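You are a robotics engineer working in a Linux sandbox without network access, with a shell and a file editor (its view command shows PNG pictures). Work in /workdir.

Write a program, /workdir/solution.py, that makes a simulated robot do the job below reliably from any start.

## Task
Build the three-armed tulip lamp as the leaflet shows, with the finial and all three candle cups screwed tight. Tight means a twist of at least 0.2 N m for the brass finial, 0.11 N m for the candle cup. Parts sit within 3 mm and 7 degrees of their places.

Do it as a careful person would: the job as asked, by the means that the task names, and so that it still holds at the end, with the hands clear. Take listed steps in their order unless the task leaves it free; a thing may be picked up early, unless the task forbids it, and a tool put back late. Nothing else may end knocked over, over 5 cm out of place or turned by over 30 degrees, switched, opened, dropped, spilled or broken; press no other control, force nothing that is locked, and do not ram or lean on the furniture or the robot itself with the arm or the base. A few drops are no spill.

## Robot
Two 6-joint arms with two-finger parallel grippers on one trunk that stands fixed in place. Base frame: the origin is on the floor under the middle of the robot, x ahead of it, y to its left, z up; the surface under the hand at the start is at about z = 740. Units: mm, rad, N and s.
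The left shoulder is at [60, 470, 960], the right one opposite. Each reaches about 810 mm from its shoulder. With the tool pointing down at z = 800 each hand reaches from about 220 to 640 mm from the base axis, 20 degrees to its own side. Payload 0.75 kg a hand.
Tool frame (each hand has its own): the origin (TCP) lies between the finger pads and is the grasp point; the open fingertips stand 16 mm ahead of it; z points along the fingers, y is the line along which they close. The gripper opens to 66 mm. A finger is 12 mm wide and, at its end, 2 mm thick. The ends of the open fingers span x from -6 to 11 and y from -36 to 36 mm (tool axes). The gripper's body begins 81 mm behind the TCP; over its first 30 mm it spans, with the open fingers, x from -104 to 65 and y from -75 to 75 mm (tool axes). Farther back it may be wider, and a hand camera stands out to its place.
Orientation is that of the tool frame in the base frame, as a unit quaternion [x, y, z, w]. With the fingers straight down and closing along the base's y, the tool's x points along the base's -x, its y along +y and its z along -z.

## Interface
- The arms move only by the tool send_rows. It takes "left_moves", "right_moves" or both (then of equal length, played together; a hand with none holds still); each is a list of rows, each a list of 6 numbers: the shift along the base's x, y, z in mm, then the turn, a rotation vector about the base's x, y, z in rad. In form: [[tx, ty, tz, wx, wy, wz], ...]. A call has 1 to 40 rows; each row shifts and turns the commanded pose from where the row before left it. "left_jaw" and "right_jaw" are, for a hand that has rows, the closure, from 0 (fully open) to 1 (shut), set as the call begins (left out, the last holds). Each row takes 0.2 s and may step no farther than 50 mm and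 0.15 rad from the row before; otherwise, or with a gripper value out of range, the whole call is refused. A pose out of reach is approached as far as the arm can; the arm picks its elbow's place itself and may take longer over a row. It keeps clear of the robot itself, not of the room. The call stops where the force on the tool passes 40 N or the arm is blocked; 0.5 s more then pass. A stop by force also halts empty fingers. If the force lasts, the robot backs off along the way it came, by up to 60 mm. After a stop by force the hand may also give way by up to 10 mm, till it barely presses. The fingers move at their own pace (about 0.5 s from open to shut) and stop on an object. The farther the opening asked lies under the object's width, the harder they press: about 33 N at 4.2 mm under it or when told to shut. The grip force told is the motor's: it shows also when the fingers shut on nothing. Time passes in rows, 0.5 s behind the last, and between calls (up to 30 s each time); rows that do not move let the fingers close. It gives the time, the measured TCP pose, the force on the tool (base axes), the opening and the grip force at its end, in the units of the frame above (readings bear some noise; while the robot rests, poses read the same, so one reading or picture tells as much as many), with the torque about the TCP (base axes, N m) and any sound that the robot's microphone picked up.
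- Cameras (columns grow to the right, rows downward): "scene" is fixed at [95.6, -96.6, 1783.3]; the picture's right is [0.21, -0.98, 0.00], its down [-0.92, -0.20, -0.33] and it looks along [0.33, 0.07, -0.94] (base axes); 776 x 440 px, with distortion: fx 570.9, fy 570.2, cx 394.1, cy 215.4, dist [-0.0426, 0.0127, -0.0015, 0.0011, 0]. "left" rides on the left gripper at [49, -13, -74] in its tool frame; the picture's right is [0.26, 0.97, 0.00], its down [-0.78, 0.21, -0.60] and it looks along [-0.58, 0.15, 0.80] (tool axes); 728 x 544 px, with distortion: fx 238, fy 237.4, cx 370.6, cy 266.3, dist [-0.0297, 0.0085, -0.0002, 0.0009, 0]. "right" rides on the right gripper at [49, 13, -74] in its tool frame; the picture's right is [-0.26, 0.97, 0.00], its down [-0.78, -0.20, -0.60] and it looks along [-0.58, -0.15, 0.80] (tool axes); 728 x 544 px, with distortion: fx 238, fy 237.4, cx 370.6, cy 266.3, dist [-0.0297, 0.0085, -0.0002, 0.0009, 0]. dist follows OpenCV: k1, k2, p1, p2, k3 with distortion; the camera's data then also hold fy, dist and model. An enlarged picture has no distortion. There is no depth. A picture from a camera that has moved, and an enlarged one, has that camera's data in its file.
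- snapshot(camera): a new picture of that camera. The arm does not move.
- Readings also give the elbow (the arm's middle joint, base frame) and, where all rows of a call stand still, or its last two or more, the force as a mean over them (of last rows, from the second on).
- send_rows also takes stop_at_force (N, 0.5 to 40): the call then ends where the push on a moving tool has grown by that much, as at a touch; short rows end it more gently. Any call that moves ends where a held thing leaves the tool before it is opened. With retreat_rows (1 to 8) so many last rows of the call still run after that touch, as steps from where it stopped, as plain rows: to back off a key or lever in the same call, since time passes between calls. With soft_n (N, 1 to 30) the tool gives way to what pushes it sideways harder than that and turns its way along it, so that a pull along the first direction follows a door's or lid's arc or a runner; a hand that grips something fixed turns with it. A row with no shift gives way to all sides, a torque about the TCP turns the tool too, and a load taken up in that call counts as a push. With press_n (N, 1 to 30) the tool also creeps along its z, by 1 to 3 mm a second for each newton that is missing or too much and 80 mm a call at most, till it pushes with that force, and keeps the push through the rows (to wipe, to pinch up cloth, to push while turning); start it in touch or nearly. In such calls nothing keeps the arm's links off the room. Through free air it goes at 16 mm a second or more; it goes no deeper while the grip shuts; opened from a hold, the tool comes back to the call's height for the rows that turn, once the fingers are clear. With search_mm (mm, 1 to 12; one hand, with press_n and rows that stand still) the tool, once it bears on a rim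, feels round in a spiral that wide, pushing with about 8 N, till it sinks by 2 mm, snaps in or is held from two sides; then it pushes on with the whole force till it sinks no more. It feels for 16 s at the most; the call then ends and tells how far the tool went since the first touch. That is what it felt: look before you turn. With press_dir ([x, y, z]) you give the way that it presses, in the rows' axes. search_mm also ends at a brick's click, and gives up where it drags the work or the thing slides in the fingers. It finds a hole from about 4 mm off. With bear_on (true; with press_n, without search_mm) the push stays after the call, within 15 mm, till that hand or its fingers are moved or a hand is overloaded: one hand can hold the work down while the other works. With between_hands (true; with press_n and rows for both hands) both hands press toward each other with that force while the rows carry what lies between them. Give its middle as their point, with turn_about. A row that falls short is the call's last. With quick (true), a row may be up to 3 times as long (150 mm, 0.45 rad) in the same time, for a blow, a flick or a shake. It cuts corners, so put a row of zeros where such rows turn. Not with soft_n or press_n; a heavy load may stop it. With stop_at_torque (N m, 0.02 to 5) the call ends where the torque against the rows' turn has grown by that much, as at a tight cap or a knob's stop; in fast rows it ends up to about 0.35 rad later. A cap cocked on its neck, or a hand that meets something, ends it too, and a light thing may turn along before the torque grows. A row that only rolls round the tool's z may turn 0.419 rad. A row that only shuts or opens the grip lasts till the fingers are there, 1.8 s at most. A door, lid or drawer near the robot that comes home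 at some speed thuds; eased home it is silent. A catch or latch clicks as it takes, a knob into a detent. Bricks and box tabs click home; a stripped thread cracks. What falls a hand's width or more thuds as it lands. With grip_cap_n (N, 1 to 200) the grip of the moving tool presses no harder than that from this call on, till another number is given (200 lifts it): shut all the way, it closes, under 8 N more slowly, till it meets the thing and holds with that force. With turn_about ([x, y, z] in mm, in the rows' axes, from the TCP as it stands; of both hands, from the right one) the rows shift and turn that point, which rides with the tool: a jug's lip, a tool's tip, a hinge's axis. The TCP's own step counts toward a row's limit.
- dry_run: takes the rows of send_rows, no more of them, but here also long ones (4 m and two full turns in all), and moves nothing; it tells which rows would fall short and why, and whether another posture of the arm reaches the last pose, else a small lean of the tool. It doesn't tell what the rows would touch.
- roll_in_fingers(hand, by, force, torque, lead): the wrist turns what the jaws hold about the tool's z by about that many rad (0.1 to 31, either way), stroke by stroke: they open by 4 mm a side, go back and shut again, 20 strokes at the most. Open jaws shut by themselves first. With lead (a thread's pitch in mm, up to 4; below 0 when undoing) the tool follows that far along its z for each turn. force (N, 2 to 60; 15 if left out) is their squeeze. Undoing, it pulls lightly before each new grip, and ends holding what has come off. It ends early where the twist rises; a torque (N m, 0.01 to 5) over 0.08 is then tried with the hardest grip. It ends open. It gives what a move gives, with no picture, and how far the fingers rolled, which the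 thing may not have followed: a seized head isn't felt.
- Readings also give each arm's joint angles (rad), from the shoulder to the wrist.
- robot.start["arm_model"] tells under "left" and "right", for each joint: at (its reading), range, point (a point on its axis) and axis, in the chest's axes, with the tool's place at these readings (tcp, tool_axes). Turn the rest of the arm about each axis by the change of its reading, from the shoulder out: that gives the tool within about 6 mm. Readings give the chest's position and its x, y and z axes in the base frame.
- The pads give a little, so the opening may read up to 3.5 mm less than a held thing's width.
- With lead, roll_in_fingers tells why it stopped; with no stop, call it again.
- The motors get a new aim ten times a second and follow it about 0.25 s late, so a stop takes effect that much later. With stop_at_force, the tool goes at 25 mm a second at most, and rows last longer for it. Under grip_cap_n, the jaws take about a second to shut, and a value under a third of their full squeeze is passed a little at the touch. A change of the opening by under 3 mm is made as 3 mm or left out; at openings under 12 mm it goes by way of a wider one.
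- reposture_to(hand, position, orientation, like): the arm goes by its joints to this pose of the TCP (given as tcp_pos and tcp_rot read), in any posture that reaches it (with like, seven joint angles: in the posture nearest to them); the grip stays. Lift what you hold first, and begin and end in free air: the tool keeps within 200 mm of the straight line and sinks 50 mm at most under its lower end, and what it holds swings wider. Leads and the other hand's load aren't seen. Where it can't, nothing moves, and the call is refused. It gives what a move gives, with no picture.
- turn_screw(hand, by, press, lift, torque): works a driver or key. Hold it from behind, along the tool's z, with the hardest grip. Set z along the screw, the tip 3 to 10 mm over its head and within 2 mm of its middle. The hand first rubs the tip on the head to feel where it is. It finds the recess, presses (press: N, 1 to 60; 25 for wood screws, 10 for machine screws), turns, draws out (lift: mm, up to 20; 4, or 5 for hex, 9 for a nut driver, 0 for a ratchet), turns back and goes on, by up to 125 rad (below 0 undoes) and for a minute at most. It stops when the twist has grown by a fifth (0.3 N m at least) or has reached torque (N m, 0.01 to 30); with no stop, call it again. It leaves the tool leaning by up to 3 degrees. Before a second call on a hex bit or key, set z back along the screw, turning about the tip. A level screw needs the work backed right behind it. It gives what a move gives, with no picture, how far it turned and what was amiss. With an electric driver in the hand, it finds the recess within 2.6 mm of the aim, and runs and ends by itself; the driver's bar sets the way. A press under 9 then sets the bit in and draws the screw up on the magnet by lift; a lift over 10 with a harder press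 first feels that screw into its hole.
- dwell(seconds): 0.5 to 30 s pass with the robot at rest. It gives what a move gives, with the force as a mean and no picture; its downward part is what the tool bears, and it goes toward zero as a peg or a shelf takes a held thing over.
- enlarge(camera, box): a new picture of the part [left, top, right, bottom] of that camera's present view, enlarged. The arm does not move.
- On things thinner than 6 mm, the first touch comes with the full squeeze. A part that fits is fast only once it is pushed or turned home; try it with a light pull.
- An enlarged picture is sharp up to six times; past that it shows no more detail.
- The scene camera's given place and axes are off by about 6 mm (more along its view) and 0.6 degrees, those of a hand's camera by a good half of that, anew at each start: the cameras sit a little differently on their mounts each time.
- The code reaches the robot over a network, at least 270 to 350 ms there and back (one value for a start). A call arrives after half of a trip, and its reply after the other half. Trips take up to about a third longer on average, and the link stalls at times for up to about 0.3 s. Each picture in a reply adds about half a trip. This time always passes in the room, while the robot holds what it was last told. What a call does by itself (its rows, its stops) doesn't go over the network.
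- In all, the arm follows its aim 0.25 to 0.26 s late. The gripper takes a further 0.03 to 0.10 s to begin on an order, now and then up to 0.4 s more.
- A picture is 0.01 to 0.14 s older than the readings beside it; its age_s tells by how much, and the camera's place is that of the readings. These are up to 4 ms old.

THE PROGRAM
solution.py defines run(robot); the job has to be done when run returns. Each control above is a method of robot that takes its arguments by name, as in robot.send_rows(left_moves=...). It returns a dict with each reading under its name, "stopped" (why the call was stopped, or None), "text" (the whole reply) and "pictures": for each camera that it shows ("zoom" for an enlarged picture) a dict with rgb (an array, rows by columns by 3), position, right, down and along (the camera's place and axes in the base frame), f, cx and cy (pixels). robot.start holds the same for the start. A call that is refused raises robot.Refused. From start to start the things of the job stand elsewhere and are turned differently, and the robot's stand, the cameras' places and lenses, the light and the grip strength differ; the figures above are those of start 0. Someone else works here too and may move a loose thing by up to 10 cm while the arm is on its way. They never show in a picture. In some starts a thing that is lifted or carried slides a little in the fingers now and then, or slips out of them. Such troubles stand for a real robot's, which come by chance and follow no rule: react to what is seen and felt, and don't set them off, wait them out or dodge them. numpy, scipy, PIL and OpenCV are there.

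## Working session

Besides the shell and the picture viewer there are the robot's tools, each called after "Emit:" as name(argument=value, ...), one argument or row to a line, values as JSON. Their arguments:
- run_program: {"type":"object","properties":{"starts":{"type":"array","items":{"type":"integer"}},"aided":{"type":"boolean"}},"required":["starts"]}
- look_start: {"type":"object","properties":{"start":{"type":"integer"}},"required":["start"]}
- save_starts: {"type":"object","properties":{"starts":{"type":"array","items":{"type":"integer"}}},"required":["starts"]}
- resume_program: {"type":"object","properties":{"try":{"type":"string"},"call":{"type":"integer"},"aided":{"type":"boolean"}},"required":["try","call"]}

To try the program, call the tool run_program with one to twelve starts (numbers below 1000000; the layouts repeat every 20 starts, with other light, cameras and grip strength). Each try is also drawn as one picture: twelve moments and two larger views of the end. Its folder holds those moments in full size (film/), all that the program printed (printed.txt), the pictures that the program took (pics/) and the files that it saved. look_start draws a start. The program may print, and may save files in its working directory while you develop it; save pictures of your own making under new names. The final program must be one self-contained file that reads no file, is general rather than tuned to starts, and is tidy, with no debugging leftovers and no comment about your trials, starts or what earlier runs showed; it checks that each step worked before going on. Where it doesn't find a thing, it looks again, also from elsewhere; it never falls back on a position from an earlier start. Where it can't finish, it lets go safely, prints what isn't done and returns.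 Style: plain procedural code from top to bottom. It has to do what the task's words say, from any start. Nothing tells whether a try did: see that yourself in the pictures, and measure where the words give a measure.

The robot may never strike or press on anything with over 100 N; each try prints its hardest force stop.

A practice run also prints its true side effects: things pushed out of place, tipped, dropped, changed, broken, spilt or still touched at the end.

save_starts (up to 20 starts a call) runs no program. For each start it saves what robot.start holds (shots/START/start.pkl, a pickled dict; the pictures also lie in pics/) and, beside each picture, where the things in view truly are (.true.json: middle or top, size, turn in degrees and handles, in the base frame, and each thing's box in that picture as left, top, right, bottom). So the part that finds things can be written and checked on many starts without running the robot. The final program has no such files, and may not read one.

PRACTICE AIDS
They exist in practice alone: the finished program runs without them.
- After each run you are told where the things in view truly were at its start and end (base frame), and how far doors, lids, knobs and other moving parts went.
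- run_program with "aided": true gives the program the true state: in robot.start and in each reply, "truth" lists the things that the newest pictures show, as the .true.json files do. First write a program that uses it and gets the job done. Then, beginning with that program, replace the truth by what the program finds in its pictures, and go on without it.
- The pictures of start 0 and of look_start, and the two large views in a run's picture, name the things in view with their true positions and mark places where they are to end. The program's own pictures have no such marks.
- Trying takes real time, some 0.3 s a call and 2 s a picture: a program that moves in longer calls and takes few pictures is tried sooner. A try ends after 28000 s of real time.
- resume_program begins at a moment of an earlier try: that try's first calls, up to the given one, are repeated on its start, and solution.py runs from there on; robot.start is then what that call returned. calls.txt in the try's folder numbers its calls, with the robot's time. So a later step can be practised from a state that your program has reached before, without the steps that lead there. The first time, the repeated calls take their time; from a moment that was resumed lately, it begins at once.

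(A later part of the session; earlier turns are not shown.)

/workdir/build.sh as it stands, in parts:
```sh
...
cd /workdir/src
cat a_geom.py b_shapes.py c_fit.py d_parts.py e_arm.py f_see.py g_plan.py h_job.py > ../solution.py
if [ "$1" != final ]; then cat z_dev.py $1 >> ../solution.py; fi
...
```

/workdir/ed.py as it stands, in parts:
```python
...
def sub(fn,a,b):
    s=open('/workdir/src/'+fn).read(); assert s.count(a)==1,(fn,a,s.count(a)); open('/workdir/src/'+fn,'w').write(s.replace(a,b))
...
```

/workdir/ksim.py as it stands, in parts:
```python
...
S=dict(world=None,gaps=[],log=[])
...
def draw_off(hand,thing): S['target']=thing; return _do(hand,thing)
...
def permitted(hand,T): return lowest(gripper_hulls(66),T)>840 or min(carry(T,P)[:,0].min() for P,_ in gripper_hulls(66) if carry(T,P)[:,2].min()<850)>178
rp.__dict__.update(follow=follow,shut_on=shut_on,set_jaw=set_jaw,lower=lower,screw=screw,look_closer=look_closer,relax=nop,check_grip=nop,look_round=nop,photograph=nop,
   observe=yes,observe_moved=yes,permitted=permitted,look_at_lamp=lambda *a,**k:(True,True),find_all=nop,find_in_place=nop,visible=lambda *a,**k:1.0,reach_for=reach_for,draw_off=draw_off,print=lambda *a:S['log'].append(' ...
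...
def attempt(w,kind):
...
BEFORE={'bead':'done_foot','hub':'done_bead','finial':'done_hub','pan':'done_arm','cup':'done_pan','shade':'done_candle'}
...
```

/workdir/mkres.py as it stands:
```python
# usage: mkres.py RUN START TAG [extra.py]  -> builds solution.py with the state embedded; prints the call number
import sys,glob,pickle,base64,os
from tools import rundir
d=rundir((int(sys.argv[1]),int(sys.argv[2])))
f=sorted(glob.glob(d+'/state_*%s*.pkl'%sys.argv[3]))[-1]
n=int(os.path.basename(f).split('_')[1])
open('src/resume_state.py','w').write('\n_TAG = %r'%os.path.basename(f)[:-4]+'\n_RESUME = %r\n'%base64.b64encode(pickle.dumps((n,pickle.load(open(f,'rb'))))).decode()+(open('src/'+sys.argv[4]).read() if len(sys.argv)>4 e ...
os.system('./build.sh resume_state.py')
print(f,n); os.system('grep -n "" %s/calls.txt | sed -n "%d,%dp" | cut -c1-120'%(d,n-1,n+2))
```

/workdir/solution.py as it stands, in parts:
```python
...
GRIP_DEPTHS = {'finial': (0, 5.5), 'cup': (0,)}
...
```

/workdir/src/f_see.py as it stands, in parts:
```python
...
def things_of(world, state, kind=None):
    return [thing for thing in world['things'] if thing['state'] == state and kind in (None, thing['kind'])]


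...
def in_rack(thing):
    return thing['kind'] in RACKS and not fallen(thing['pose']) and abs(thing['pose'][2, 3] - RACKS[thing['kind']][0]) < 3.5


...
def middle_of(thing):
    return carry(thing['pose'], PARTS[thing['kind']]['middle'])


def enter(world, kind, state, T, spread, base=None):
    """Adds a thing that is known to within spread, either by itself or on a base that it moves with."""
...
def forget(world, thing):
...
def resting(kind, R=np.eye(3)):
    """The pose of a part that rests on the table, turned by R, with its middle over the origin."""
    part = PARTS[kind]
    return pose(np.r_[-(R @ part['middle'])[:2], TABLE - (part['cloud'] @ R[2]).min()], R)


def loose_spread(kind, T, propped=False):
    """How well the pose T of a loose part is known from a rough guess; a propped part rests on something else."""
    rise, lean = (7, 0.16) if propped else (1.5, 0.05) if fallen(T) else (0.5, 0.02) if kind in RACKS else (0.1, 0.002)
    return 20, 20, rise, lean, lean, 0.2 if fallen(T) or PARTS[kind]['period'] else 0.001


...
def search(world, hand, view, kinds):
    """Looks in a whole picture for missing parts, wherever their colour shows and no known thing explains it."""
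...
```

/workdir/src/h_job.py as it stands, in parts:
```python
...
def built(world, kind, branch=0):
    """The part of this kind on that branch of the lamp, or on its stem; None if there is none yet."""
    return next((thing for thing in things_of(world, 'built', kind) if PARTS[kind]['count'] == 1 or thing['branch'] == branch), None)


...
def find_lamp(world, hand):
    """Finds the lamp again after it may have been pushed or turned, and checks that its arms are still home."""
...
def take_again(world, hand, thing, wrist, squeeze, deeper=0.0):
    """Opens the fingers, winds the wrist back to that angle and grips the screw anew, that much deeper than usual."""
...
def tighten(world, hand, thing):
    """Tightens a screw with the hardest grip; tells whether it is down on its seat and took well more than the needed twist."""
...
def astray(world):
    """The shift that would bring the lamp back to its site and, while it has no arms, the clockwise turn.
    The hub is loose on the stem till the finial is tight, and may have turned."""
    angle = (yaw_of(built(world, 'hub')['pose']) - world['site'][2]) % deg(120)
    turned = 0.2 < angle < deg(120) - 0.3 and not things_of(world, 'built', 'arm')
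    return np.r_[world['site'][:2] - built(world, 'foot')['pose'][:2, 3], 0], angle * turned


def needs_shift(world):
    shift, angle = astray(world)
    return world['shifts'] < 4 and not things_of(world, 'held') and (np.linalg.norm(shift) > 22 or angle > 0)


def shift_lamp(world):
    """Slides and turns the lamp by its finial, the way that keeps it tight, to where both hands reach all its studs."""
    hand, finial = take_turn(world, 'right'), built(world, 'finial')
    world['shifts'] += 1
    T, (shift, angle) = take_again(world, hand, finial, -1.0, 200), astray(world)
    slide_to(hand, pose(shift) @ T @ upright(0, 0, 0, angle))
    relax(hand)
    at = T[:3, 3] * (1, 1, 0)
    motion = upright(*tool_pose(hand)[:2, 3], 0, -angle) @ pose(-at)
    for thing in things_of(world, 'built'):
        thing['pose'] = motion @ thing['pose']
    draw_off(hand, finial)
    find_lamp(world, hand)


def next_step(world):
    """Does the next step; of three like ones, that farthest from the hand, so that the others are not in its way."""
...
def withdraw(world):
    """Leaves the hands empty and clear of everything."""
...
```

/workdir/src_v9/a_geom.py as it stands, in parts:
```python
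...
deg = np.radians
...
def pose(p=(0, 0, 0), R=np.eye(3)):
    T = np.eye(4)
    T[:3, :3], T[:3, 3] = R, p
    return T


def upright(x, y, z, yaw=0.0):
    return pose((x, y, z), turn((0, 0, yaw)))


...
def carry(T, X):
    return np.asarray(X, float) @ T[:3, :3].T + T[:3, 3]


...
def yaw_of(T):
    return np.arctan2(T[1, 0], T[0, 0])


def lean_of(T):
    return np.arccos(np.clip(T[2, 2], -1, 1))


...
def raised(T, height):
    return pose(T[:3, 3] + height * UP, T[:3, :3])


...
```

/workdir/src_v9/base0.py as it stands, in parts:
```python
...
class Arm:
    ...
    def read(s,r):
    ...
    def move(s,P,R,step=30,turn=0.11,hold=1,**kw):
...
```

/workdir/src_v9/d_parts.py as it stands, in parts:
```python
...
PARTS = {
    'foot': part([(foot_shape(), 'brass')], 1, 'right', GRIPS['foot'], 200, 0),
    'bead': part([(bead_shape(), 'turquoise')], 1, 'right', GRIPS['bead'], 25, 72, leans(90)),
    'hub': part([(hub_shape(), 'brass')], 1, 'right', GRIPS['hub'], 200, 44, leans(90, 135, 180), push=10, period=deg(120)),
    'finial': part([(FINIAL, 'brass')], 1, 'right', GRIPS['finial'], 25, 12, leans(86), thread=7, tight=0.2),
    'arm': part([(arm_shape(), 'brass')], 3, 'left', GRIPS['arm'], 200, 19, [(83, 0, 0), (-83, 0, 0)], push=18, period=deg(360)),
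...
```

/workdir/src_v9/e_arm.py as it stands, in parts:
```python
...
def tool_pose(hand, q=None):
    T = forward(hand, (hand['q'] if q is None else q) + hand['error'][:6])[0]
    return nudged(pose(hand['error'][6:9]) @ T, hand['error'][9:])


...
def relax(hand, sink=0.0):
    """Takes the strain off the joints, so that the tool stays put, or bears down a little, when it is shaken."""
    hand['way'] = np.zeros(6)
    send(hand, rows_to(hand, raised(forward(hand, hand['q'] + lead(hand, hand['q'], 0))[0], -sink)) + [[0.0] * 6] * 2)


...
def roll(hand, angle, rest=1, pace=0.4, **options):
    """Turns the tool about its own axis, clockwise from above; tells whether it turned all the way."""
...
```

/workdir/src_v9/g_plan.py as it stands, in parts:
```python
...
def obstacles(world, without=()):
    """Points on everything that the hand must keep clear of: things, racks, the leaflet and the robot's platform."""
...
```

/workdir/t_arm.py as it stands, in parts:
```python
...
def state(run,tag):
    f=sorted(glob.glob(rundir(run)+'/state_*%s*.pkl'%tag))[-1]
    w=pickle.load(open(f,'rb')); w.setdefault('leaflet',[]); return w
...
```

```bash
cd /workdir && export OMP_NUM_THREADS=1 && sed -i 's/relax=nop,check_grip=nop,/relax=nop,check_grip=yes,check_side_up=nop,/' ksim.py && cat > ksim2.py <<'E'
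from ksim import *
BEFORE['candle']='done_cup'
def trial(seed,kinds=('hub','finial','pan','cup','candle','shade','bead','cup','pan')):
    rng=np.random.default_rng(seed); run=(36,int(rng.integers(40,50))) if rng.random()<0.5 else (40,int(rng.choice([50,51,52,53,54,55,56,57,59])))
    kind=kinds[seed%len(kinds)]; w=state(run,BEFORE[kind]); foot=built(w,'foot')['pose'][:2,3]
    if not things_of(w,'loose',kind): return None
    t=rng.choice(things_of(w,'loose',kind)); m0=middle_of(t)
    if in_rack(t): t['state']='rack'
    else: forget(w,t)
    tree=cKDTree(obstacles(w)); R=PARTS[kind]['falls'][rng.integers(len(PARTS[kind]['falls']))]
    for _ in range(500):
        u=rng.uniform(0,0.8); xy=m0[:2]*(1-u)+foot*u+rng.normal(0,45,2); T=upright(*xy,0,rng.uniform(0,6.28))@resting(kind,R)
        if xy[0]>210 and np.linalg.norm(xy-foot)>75+PARTS[kind]['radius'] and tree.query(carry(T,PARTS[kind]['cloud'][::3]))[0].min()>6: break
    else: return None
    for o in things_of(w,'loose',kind): o['tries']=9
    t=enter(w,kind,'loose',T,loose_spread(kind,T)); t['tries']=-9; t0=time.time()
    ok=attempt(w,kind); g=min(S['gaps'],default=(99,''))
    return seed,run,kind,int(np.degrees(lean_of(T))),xy.round().tolist(),ok,(float(g[0]),g[1]),S['log'],round(time.time()-t0)
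if __name__=='__main__':
    from multiprocessing import Pool
    cv2.setNumThreads(0)
    a,b=map(int,sys.argv[1:3])
    with Pool(2) as p:
        for r in p.imap_unordered(trial,range(a,b)):
            if r: print(*r,flush=True)
E
(timeout 1500 python3 ksim2.py 0 90 > v/k2.txt 2>&1 &) ; cat > src/x11.py <<'E'

def _resumed(world):
    x, y, yaw = world['site']
    for site in ((x + 28, y - 15, yaw - deg(50)), (x, y, yaw)):
        world['site'] = site
        print(astray(world), needs_shift(world))
        next_step(world)
        print(astray(world), needs_shift(world), built(world, 'foot')['pose'][:2, 3], np.degrees(yaw_of(built(world, 'hub')['pose'])) % 120)
    hand = world['hands']['right']
    tighten(world, hand, built(world, 'finial'))
    draw_off(hand, built(world, 'finial'))
    withdraw(world)
E
python3 mkres.py 44 60 done_finial0 x11.py
```

```text
2400 solution.py
361:361 768.0 s send_rows
362:362 768.4 s snapshot
363:363 770.3 s send_rows
364:364 771.4 s send_rows
/workdir/runs/044_start60/state_0362_done_finial0.pkl 362
```

Emit:
resume_program(
  try="044_start60",
  call=362,
)

```text
start 60: the program ran to its end; ended at 927 s after 70 calls; force stops 0; side effects: none; picture: runs/045_start60/film.png
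truly, at the start (base frame, mm): lamp foot middle [390.0, -103.0, 806.0], turned -58.0 degrees; turquoise bead middle [220.0, -253.0, 754.0], turned -97.0 degrees; lamp hub middle [286.0, -383.0, 756.0], turned -64.0 degrees; lamp arm middle [260.0, 165.0, 782.0], turned -90.0 degrees; drip pan middle [450.0, 63.0, 746.0], turned -98.0 degrees; short candle middle [530.0, 240.0, 780.0], turned -90.0 degrees; tulip shade middle [609.0, -256.0, 790.0], turned -112.0 degrees; lamp arm middle [315.0, 165.0, 782.0], turned -90.0 degrees; drip pan middle [434.0, 165.0, 746.0], turned -91.0 degrees; short candle middle [530.0, 180.0, 780.0], turned -90.0 degrees; tulip shade middle [484.0, -261.0, 790.0], turned -59.0 degrees; lamp arm middle [370.0, 165.0, 782.0], turned -90.0 degrees; drip pan middle [437.0, 309.0, 746.0], turned -114.0 degrees; short candle middle [530.0, 120.0, 780.0], turned -90.0 degrees; tulip shade middle [496.0, -455.0, 790.0], turned -88.0 degrees; brass finial middle [266.0, -463.0, 764.0], turned -77.0 degrees
truly, at the end (base frame, mm): lamp foot middle [258.0, -35.0, 806.0], turned -114.0 degrees; turquoise bead middle [258.0, -35.0, 814.0], turned 72.0 degrees; lamp hub middle [261.0, -40.0, 844.0], turned -148.0 degrees; lamp arm middle [260.0, 165.0, 782.0], turned -90.0 degrees; drip pan middle [450.0, 63.0, 746.0], turned -98.0 degrees; short candle middle [530.0, 240.0, 780.0], turned -90.0 degrees; tulip shade middle [609.0, -256.0, 790.0], turned -112.0 degrees; lamp arm middle [315.0, 165.0, 782.0], turned -90.0 degrees; drip pan middle [434.0, 165.0, 746.0], turned -91.0 degrees; short candle middle [530.0, 180.0, 780.0], turned -90.0 degrees; tulip shade middle [484.0, -261.0, 790.0], turned -59.0 degrees; lamp arm middle [370.0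, 165.0, 782.0], turned -90.0 degrees; drip pan middle [437.0, 309.0, 746.0], turned -114.0 degrees; short candle middle [530.0, 120.0, 780.0], turned -90.0 degrees; tulip shade middle [496.0, -455.0, 790.0], turned -88.0 degrees; brass finial middle [258.0, -35.0, 884.0], turned 21.0 degrees
(array([ 21.150535  , -10.92926105,   0.        ]), np.float64(0.7485697943940011)) True
(array([1.29367377, 0.5973753 , 0.        ]), np.float64(0.3425933376434616)) True [291.70632623 -50.5973753 ] 104.62915233627075
(array([-26.70632623,  15.5973753 ,   0.        ]), np.float64(1.5643238140394922)) True
(array([1.45466037, 2.02925909, 0.        ]), np.float64(1.0130562232957483)) True [263.54533963 -37.02925909] 73.0438460043091
The finial takes a twist of 0.34 N m.
missing {} t 926.7 calls 432 cpu 10
```

```bash
cd /workdir; grep -E "move r|SHIFT|TIGHTEN" runs/045_start60/dev.txt | cut -c1-150 | sed -n 1,22p; cat tt.py; python3 tt.py runs/045_start60 372 382; grep -E "move r" runs/044_start60/dev.txt | awk '$1>"[078" ' | grep touch | head -8 | cut -c1-140
```

```text
[362 0s] SHIFT (array([ 21.150535  , -10.92926105,   0.        ]), np.float64(0.7485697943940011))
[364 773s]   move r 8 touch (271.5 -38.5 947.4) miss (-0.81 1.86 -0.12)(4 2 4) F (0 0 -8)
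[365 777s]   move r 16 free (271.9 -39.0 934.0) miss (-1.36 0.54 -1.08)(-4 1 0) F (1 3 5)
[367 781s]   move r 7 free (271.9 -39.0 911.4) miss (2.77 -0.47 -0.81)(-3 -1 2) F (1 -1 5)
[368 784s]   move r 3 free (271.9 -39.0 905.4) miss (-1.06 1.26 0.82)(2 2 2) F (0 1 6)
[369 786s]   move r 2 free (271.9 -39.0 900.4) miss (1.34 0.78 1.80)(11 -3 -2) F (-1 -3 4)
[370 788s]   move r 2 free (271.9 -39.0 895.4) miss (-0.35 -0.45 -2.21)(1 -1 -2) F (3 9 3)
[373 793s]   move r 3 touch (271.4 -39.3 904.4) miss (1.20 3.34 6.00)(18 -8 0) F (-4 -6 -17)
[374 799s]   move r 25 touch (293.0 -50.0 902.4) miss (1.58 0.70 3.95)(6 -6 -5) F (2 8 -12)
[375 801s]   move r 2 touch (293.0 -50.0 895.4) miss (1.33 0.58 -3.13)(5 -4 -3) F (-3 -2 10)
[378 806s]   move r 6 free (292.0 -50.8 938.1) miss (0.14 1.27 1.83)(4 -3 -1) F (0 1 -8)
[380 813s]   move r 17 free (291.7 -51.1 904.7) miss (0.14 -1.24 -1.25)(-0 -1 1) F (1 2 5)
[381 813s] SHIFT (array([-26.70632623,  15.5973753 ,   0.        ]), np.float64(1.5643238140394922))
[383 818s]   move r 6 touch (290.1 -50.9 934.6) miss (-0.20 0.35 1.54)(1 -2 4) F (0 0 -8)
[384 822s]   move r 12 free (291.7 -50.6 933.9) miss (-0.99 0.77 0.18)(-3 -2 1) F (-9 -14 -3)
[386 826s]   move r 7 free (291.8 -50.4 911.4) miss (1.14 0.34 2.14)(-1 1 -0) F (2 2 5)
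[387 828s]   move r 2 free (291.8 -50.4 905.4) miss (0.64 0.37 1.03)(5 -2 1) F (-5 -6 2)
[388 830s]   move r 2 free (291.8 -50.4 900.4) miss (0.06 0.99 0.80)(0 0 1) F (-1 0 4)
[389 832s]   move r 2 free (291.8 -50.4 895.4) miss (-0.06 0.34 -0.48)(-2 1 1) F (2 2 5)
[392 837s]   move r 3 touch (291.4 -51.3 902.7) miss (1.12 2.72 6.34)(14 -7 -2) F (-5 -9 -14)
[394 851s]   move r 58 touch (265.0 -35.0 902.4) miss (1.03 2.27 4.43)(15 -4 -6) F (-7 -16 -13)
[395 853s]   move r 2 touch (265.0 -35.0 895.4) miss (1.19 1.93 -2.48)(13 -5 -3) F (-1 -2 16)
import sys,pickle,numpy as np
def show(d,a,b):
    L=[]
    with open(d+'/log.pkl','rb') as f:
        while True:
            try: L.append(pickle.load(f))
            except EOFError: break
    for n,name,kw,r in L:
        if a<=n<=b:
            tr={t['name']:t for t in r.get('truth') or []}
            s=' '.join('%s %.0f z%.0f'%(k.split()[-1],t['yaw'],t['centre'][2]) for k,t in tr.items() if k.split()[-1] in('foot','hub','finial'))
            if 'right_tcp_pos' in r:
                print(n,name[:4],'z %.1f'%r['right_tcp_pos'][2],'q5 %.3f'%r['right_joint angles'][-1],'tz %.2f'%r['right_wrist_torque'][2],'F',r['right_ft_force'],'w',r['right_grip_width'],'g',r['right_grip_force'],r.get('sound') or '',s,(r.get('stopped') or '')[:20])
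if __name__=='__main__': show(sys.argv[1],int(sys.argv[2]),int(sys.argv[3]))
372 send z 900.1 q5 -1.005 tz -0.01 F [2.0, 4.7, 1.7] w 23.6 g 29.0   
373 send z 901.3 q5 -1.005 tz 0.03 F [-3.5, -5.8, -17.3] w 23.6 g 28.9   
374 send z 901.2 q5 -0.307 tz 0.08 F [1.6, 8.1, -11.6] w 23.6 g 28.9   
375 send z 901.3 q5 -0.305 tz 0.07 F [-2.8, -2.1, 9.6] w 23.6 g 28.7   
376 send z 901.3 q5 -0.305 tz -0.05 F [2.8, 6.6, -2.1] w 23.6 g 29.2   
377 send z 901.3 q5 -0.307 tz 0.00 F [0.8, 1.4, -2.5] w 35.6 g 0.0   
378 send z 939.0 q5 -0.309 tz -0.02 F [0.0, 0.6, -8.2] w 35.6 g 0.0   
379 send z 940.1 q5 -0.309 tz -0.03 F [3.2, 6.6, -3.6] w 65.6 g 0.1   
380 send z 904.3 q5 -0.052 tz 0.03 F [1.3, 1.5, 4.7] w 65.6 g 0.0   
382 send z 902.6 q5 -0.047 tz 0.06 F [0.7, 1.4, 4.4] w 35.6 g 0.0   
[83 188s]   move r 3 touch (396.2 -104.7 828.5) miss (2.05 1.17 6.41)(6 -9 1) F (0 0 -13)
[84 194s]   move r 26 touch (266.8 -31.8 828.3) miss (-7.72 7.28 6.31)(14 -3 19) F (-3 -17 -0)
[85 196s]   move r 4 touch (266.8 -31.8 821.3) miss (-7.65 7.01 -0.63)(14 -1 16) F (3 -10 14)
[111 246s]   move r 4 touch (222.1 -257.6 772.2) miss (0.56 0.45 -0.69)(5 -3 1) F (-0 -1 -11)
[112 248s]   move r 4 touch (222.1 -257.6 782.2) miss (0.48 0.11 -0.48)(1 -3 4) F (-1 0 -12)
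[113 250s]   move r 4 touch (222.1 -257.6 794.2) miss (0.69 0.77 1.00)(4 -0 -3) F (1 -1 -11)
[129 290s]   move r 2 touch (274.9 -39.7 891.2) miss (-0.25 -0.32 -1.33)(1 0 -0) F (1 3 9)
[130 292s]   move r 3 touch (274.9 -39.7 885.7) miss (0.05 -0.23 -0.44)(-1 1 -0) F (1 1 5)
```

```bash
cd /workdir && wc -l v/k2.txt; python3 - <<'E'
import re,collections
L=open('/workdir/v/k2.txt').read().splitlines()
c=collections.Counter()
for l in L:
    n=l.count("'rearrange'"); ok=' True ' in l; g=float(re.search(r'(?:True|False) \(([-\d.]+)',l).group(1)) if re.search(r'(?:True|False) \(',l) else 0
    c[(ok,n)]+=1
    if not ok or n>3 or g<0 or '!' in l: print(l[:330])
print(sorted(c.items()))
E
```

```text
90 v/k2.txt
19 (36, 43) finial 86 [218.0, -169.0] True (1.9, 'close_in') ['rearrange', '!the right hand finds no clear way to [ 454. -133. '] 29
59 (40, 56) shade 180 [389.0, -374.0] True (-5.8, 'draw_off') ['rearrange', 'rearrange'] 29
[((True, 1), 38), ((True, 2), 52)]
```

```bash
cd /workdir && cat > src/x11.py <<'E'

def _resumed(world):
    hand, finial = world['hands']['right'], built(world, 'finial')
    for deeper, up, pace in ((0, 0, 0.1), (5.5, 0, 0.1), (5.5, 3, 0.1), (5.5, 7, 0.1), (5.5, 3, 0.03), (0, 3, 0.1)):
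        T = take_again(world, hand, finial, -1.0, 200, deeper)
        y0, p0, q0 = yaw_of(built(world, 'hub')['pose']), built(world, 'foot')['pose'][:2, 3].copy(), hand['q'][5]
        if up:
            move(hand, raised(tool_pose(hand), up), 4, free=False)
        felt = []
        for _ in range(3):
            roll(hand, 0.3, 0, pace); felt.append(hand['twist'] - 0.035)
        relax(hand)
        w = hand['width']
        for thing in things_of(world, 'built'):
            thing['pose'] = upright(*p0, 0, -0.6) @ pose((-p0[0], -p0[1], 0)) @ thing['pose']
        rolled = hand['q'][5] - q0
        draw_off(hand, finial)
        find_lamp(world, hand)
        print(deeper, up, pace, 'rolled %.2f followed %.2f' % (rolled, (y0 - yaw_of(built(world, 'hub')['pose']) + 0.3) % deg(120) - 0.3), np.round(felt, 2), w, (built(world, 'foot')['pose'][:2, 3] - p0).round())
E
python3 mkres.py 44 60 done_finial0 x11.py >/dev/null
```

```text
(no output)
```

Emit:
resume_program(
  try="044_start60",
  call=362,
)

```text
start 60: the program ran to its end; ended at 1019 s after 117 calls; force stops 0; side effects: none; picture: runs/046_start60/film.png
truly, at the start (base frame, mm): lamp foot middle [390.0, -103.0, 806.0], turned -58.0 degrees; turquoise bead middle [220.0, -253.0, 754.0], turned -97.0 degrees; lamp hub middle [286.0, -383.0, 756.0], turned -64.0 degrees; lamp arm middle [260.0, 165.0, 782.0], turned -90.0 degrees; drip pan middle [450.0, 63.0, 746.0], turned -98.0 degrees; short candle middle [530.0, 240.0, 780.0], turned -90.0 degrees; tulip shade middle [609.0, -256.0, 790.0], turned -112.0 degrees; lamp arm middle [315.0, 165.0, 782.0], turned -90.0 degrees; drip pan middle [434.0, 165.0, 746.0], turned -91.0 degrees; short candle middle [530.0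, 180.0, 780.0], turned -90.0 degrees; tulip shade middle [484.0, -261.0, 790.0], turned -59.0 degrees; lamp arm middle [370.0, 165.0, 782.0], turned -90.0 degrees; drip pan middle [437.0, 309.0, 746.0], turned -114.0 degrees; short candle middle [530.0, 120.0, 780.0], turned -90.0 degrees; tulip shade middle [496.0, -455.0, 790.0], turned -88.0 degrees; brass finial middle [266.0, -463.0, 764.0], turned -77.0 degrees
truly, at the end (base frame, mm): lamp foot middle [269.0, -43.0, 806.0], turned 160.0 degrees; turquoise bead middle [269.0, -44.0, 814.0], turned -14.0 degrees; lamp hub middle [264.0, -46.0, 844.0], turned 127.0 degrees; lamp arm middle [260.0, 165.0, 782.0], turned -90.0 degrees; drip pan middle [450.0, 63.0, 746.0], turned -98.0 degrees; short candle middle [530.0, 240.0, 780.0], turned -90.0 degrees; tulip shade middle [609.0, -256.0, 790.0], turned -112.0 degrees; lamp arm middle [315.0, 165.0, 782.0], turned -90.0 degrees; drip pan middle [434.0, 165.0, 746.0], turned -91.0 degrees; short candle middle [530.0, 180.0, 780.0], turned -90.0 degrees; tulip shade middle [484.0, -261.0, 790.0], turned -59.0 degrees; lamp arm middle [370.0, 165.0, 782.0], turned -90.0 degrees; drip pan middle [437.0, 309.0, 746.0], turned -114.0 degrees; short candle middle [530.0, 120.0, 780.0], turned -90.0 degrees; tulip shade middle [496.0, -455.0, 790.0], turned -88.0 degrees; brass finial middle [269.0, -43.0, 884.0], turned -65.0 degrees
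0 0 0.1 rolled 0.88 followed 0.02 [0.28 0.28 0.26] 23.6 [ 0. -0.]
5.5 0 0.1 rolled 0.87 followed 0.01 [0.26 0.25 0.34] 23.8 [ 0. -0.]
5.5 3 0.1 rolled 0.89 followed 0.60 [0.02 0.21 0.14] 23.8 [-0. -0.]
5.5 7 0.1 rolled 0.90 followed 0.89 [-0.01  0.01 -0.  ] 23.8 [ 1. -5.]
5.5 3 0.03 rolled 0.86 followed 0.87 [0.09 0.29 0.53] 22.6 [-0. -0.]
0 3 0.1 rolled 0.89 followed 0.27 [0.26 0.3  0.03] 23.6 [-0. -1.]
```

```bash
cd /workdir && python3 - <<'E'
from ed import *
sub('h_job.py',"take_again(world, hand, finial, -1.0, 200), astray(world)","take_again(world, hand, finial, -1.0, 200, max(GRIP_DEPTHS['finial'])), astray(world)")
sub('h_job.py',"""    at = T[:3, 3] * (1, 1, 0)
    motion = upright(*tool_pose(hand)[:2, 3], 0, -angle) @ pose(-at)
""","""    motion = upright(*tool_pose(hand)[:2, 3], 0, -angle) @ pose(-T[:3, 3] * (1, 1, 0))
""")
E
cat > chk.py <<'E'
import ast,re,collections
s=open('solution.py').read(); t=ast.parse(s)
names=collections.Counter(n.id for n in ast.walk(t) if isinstance(n,ast.Name) and isinstance(n.ctx,ast.Load))
for n in t.body:
    if isinstance(n,(ast.FunctionDef,ast.ClassDef)) and not names[n.name]: print('unused def',n.name)
    if isinstance(n,ast.Assign):
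        for x in ast.walk(n.targets[0]):
            if isinstance(x,ast.Name) and not names[x.id]: print('unused',x.id)
for f in ast.walk(t):
    if isinstance(f,ast.FunctionDef):
        loads={n.id for n in ast.walk(f) if isinstance(n,ast.Name) and isinstance(n.ctx,ast.Load)}
        st={n.id for n in ast.walk(f) if isinstance(n,ast.Name) and isinstance(n.ctx,ast.Store)}|{a.arg for a in f.args.args}
        u=st-loads-{'_'}
        if u: print(f.name,u)
print(max(map(len,s.splitlines())), re.findall(r'.*(?:open\(|pickle|truth|start \d|trial).*',s), s.count('\n\n\n\n'))
E
./build.sh final && python3 chk.py && rm -rf src_v10 && cp -r src src_v10 && cp solution.py final_v10.py && diff final_v9.py final_v10.py | grep '^>' | cut -c1-170; md5sum solution.py
```

```text
2245 solution.py
unused def run
154 [] 0
>     items += [(hull(P), 'wood', back @ T) for P, T in racks(world) + [(corners(*PLATFORM), pose((12, 0, 18)))]]
>     """Finds how the held part lies in the fingers now, for it may have slid; tells whether that is seen."""
>             return True
>     return False
> 
> 
> def check_side_up(world, hand, view, thing):
>     """From afar a part may look much the same upside down; this close view tells."""
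>     kind, middle = thing['kind'], PARTS[thing['kind']]['middle']
>     if thing['state'] == 'loose' and abs(thing['pose'][2, 2]) > 0.92 and any(R[2, 2] < -0.99 for R in PARTS[kind]['falls']):
>         before, share = (thing['pose'], world['doubt']), match(world, hand, view, thing)['share']
>         thing['pose'] = thing['pose'] @ pose(middle, turn((np.pi, 0, 0))) @ pose(-middle)
>         loosen(world, [thing], (3, 3, 4, 0.02, 0.02, 0.05), middle_of(thing))
>         if observe(world, hand, view, thing, max(share + 0.05, 0.4)):
>             raise Trouble(f'the {kind} lies the other way up')
>         thing['pose'], world['doubt'] = before
>     if known(world, thing):
>         view = photograph(world, hand, cloud_of(thing))
>         check_side_up(world, hand, view, thing)
>     if not known(world, thing) or not observe(world, hand, view, thing, 0.3):
>         return [spot @ resting(kind) for spot in spots] + \
>             [spot @ upright(0, 0, 0, yaw) @ resting(kind, R) for R in PARTS[kind]['falls'] for yaw in deg([110, -110, 180]) for spot in spots]
>     that can't be done. One that stays on its side is laid, if possible, so that the next move can right it;
>     an arm so that it can be taken to its seat, or else by the other hand."""
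>     for choosy, (hand, goal) in product((True, False), options):
>         aim = (seat if kind == 'arm' else pose(goal[:3, 3] * (1, 1, 0)) @ resting(kind)) if choosy else None
>         takers = [other for other in hands.values() if aim is not None or kind != 'arm' or other is not hand]
>         if fallen(goal) and not any(choose_grip(world, other, dict(thing, pose=goal), aim, 60) for other in takers):
>     may_stick = check_grip(world, hand) and part['push'] > 5
>     return beside < 5 and -6 < above < (0.6 * part['entry'] + 0.4 * part['thread'] if may_stick or part['thread'] else 2.5)
>     """The shift that would bring the lamp back to its site and, while it has no arms, the clockwise turn.
>     The hub is loose on the stem till the finial is tight, and may have turned."""
>     angle = (yaw_of(built(world, 'hub')['pose']) - world['site'][2]) % deg(120)
>     turned = 0.2 < angle < deg(120) - 0.3 and not things_of(world, 'built', 'arm')
>     return np.r_[world['site'][:2] - built(world, 'foot')['pose'][:2, 3], 0], angle * turned
> 
> 
> def needs_shift(world):
>     shift, angle = astray(world)
>     return world['shifts'] < 4 and not things_of(world, 'held') and (np.linalg.norm(shift) > 22 or angle > 0)
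>     """Slides and turns the lamp by its finial, the way that keeps it tight, to where both hands reach all its studs."""
>     T, (shift, angle) = take_again(world, hand, finial, -1.0, 200, max(GRIP_DEPTHS['finial'])), astray(world)
>     slide_to(hand, pose(shift) @ T @ upright(0, 0, 0, angle))
>     motion = upright(*tool_pose(hand)[:2, 3], 0, -angle) @ pose(-T[:3, 3] * (1, 1, 0))
>         thing['pose'] = motion @ thing['pose']
>     elif kind in ('arm', 'pan', 'cup', 'candle') and needs_shift(world):
f95d46453a28ed3a094fbd60a929f482  solution.py
```

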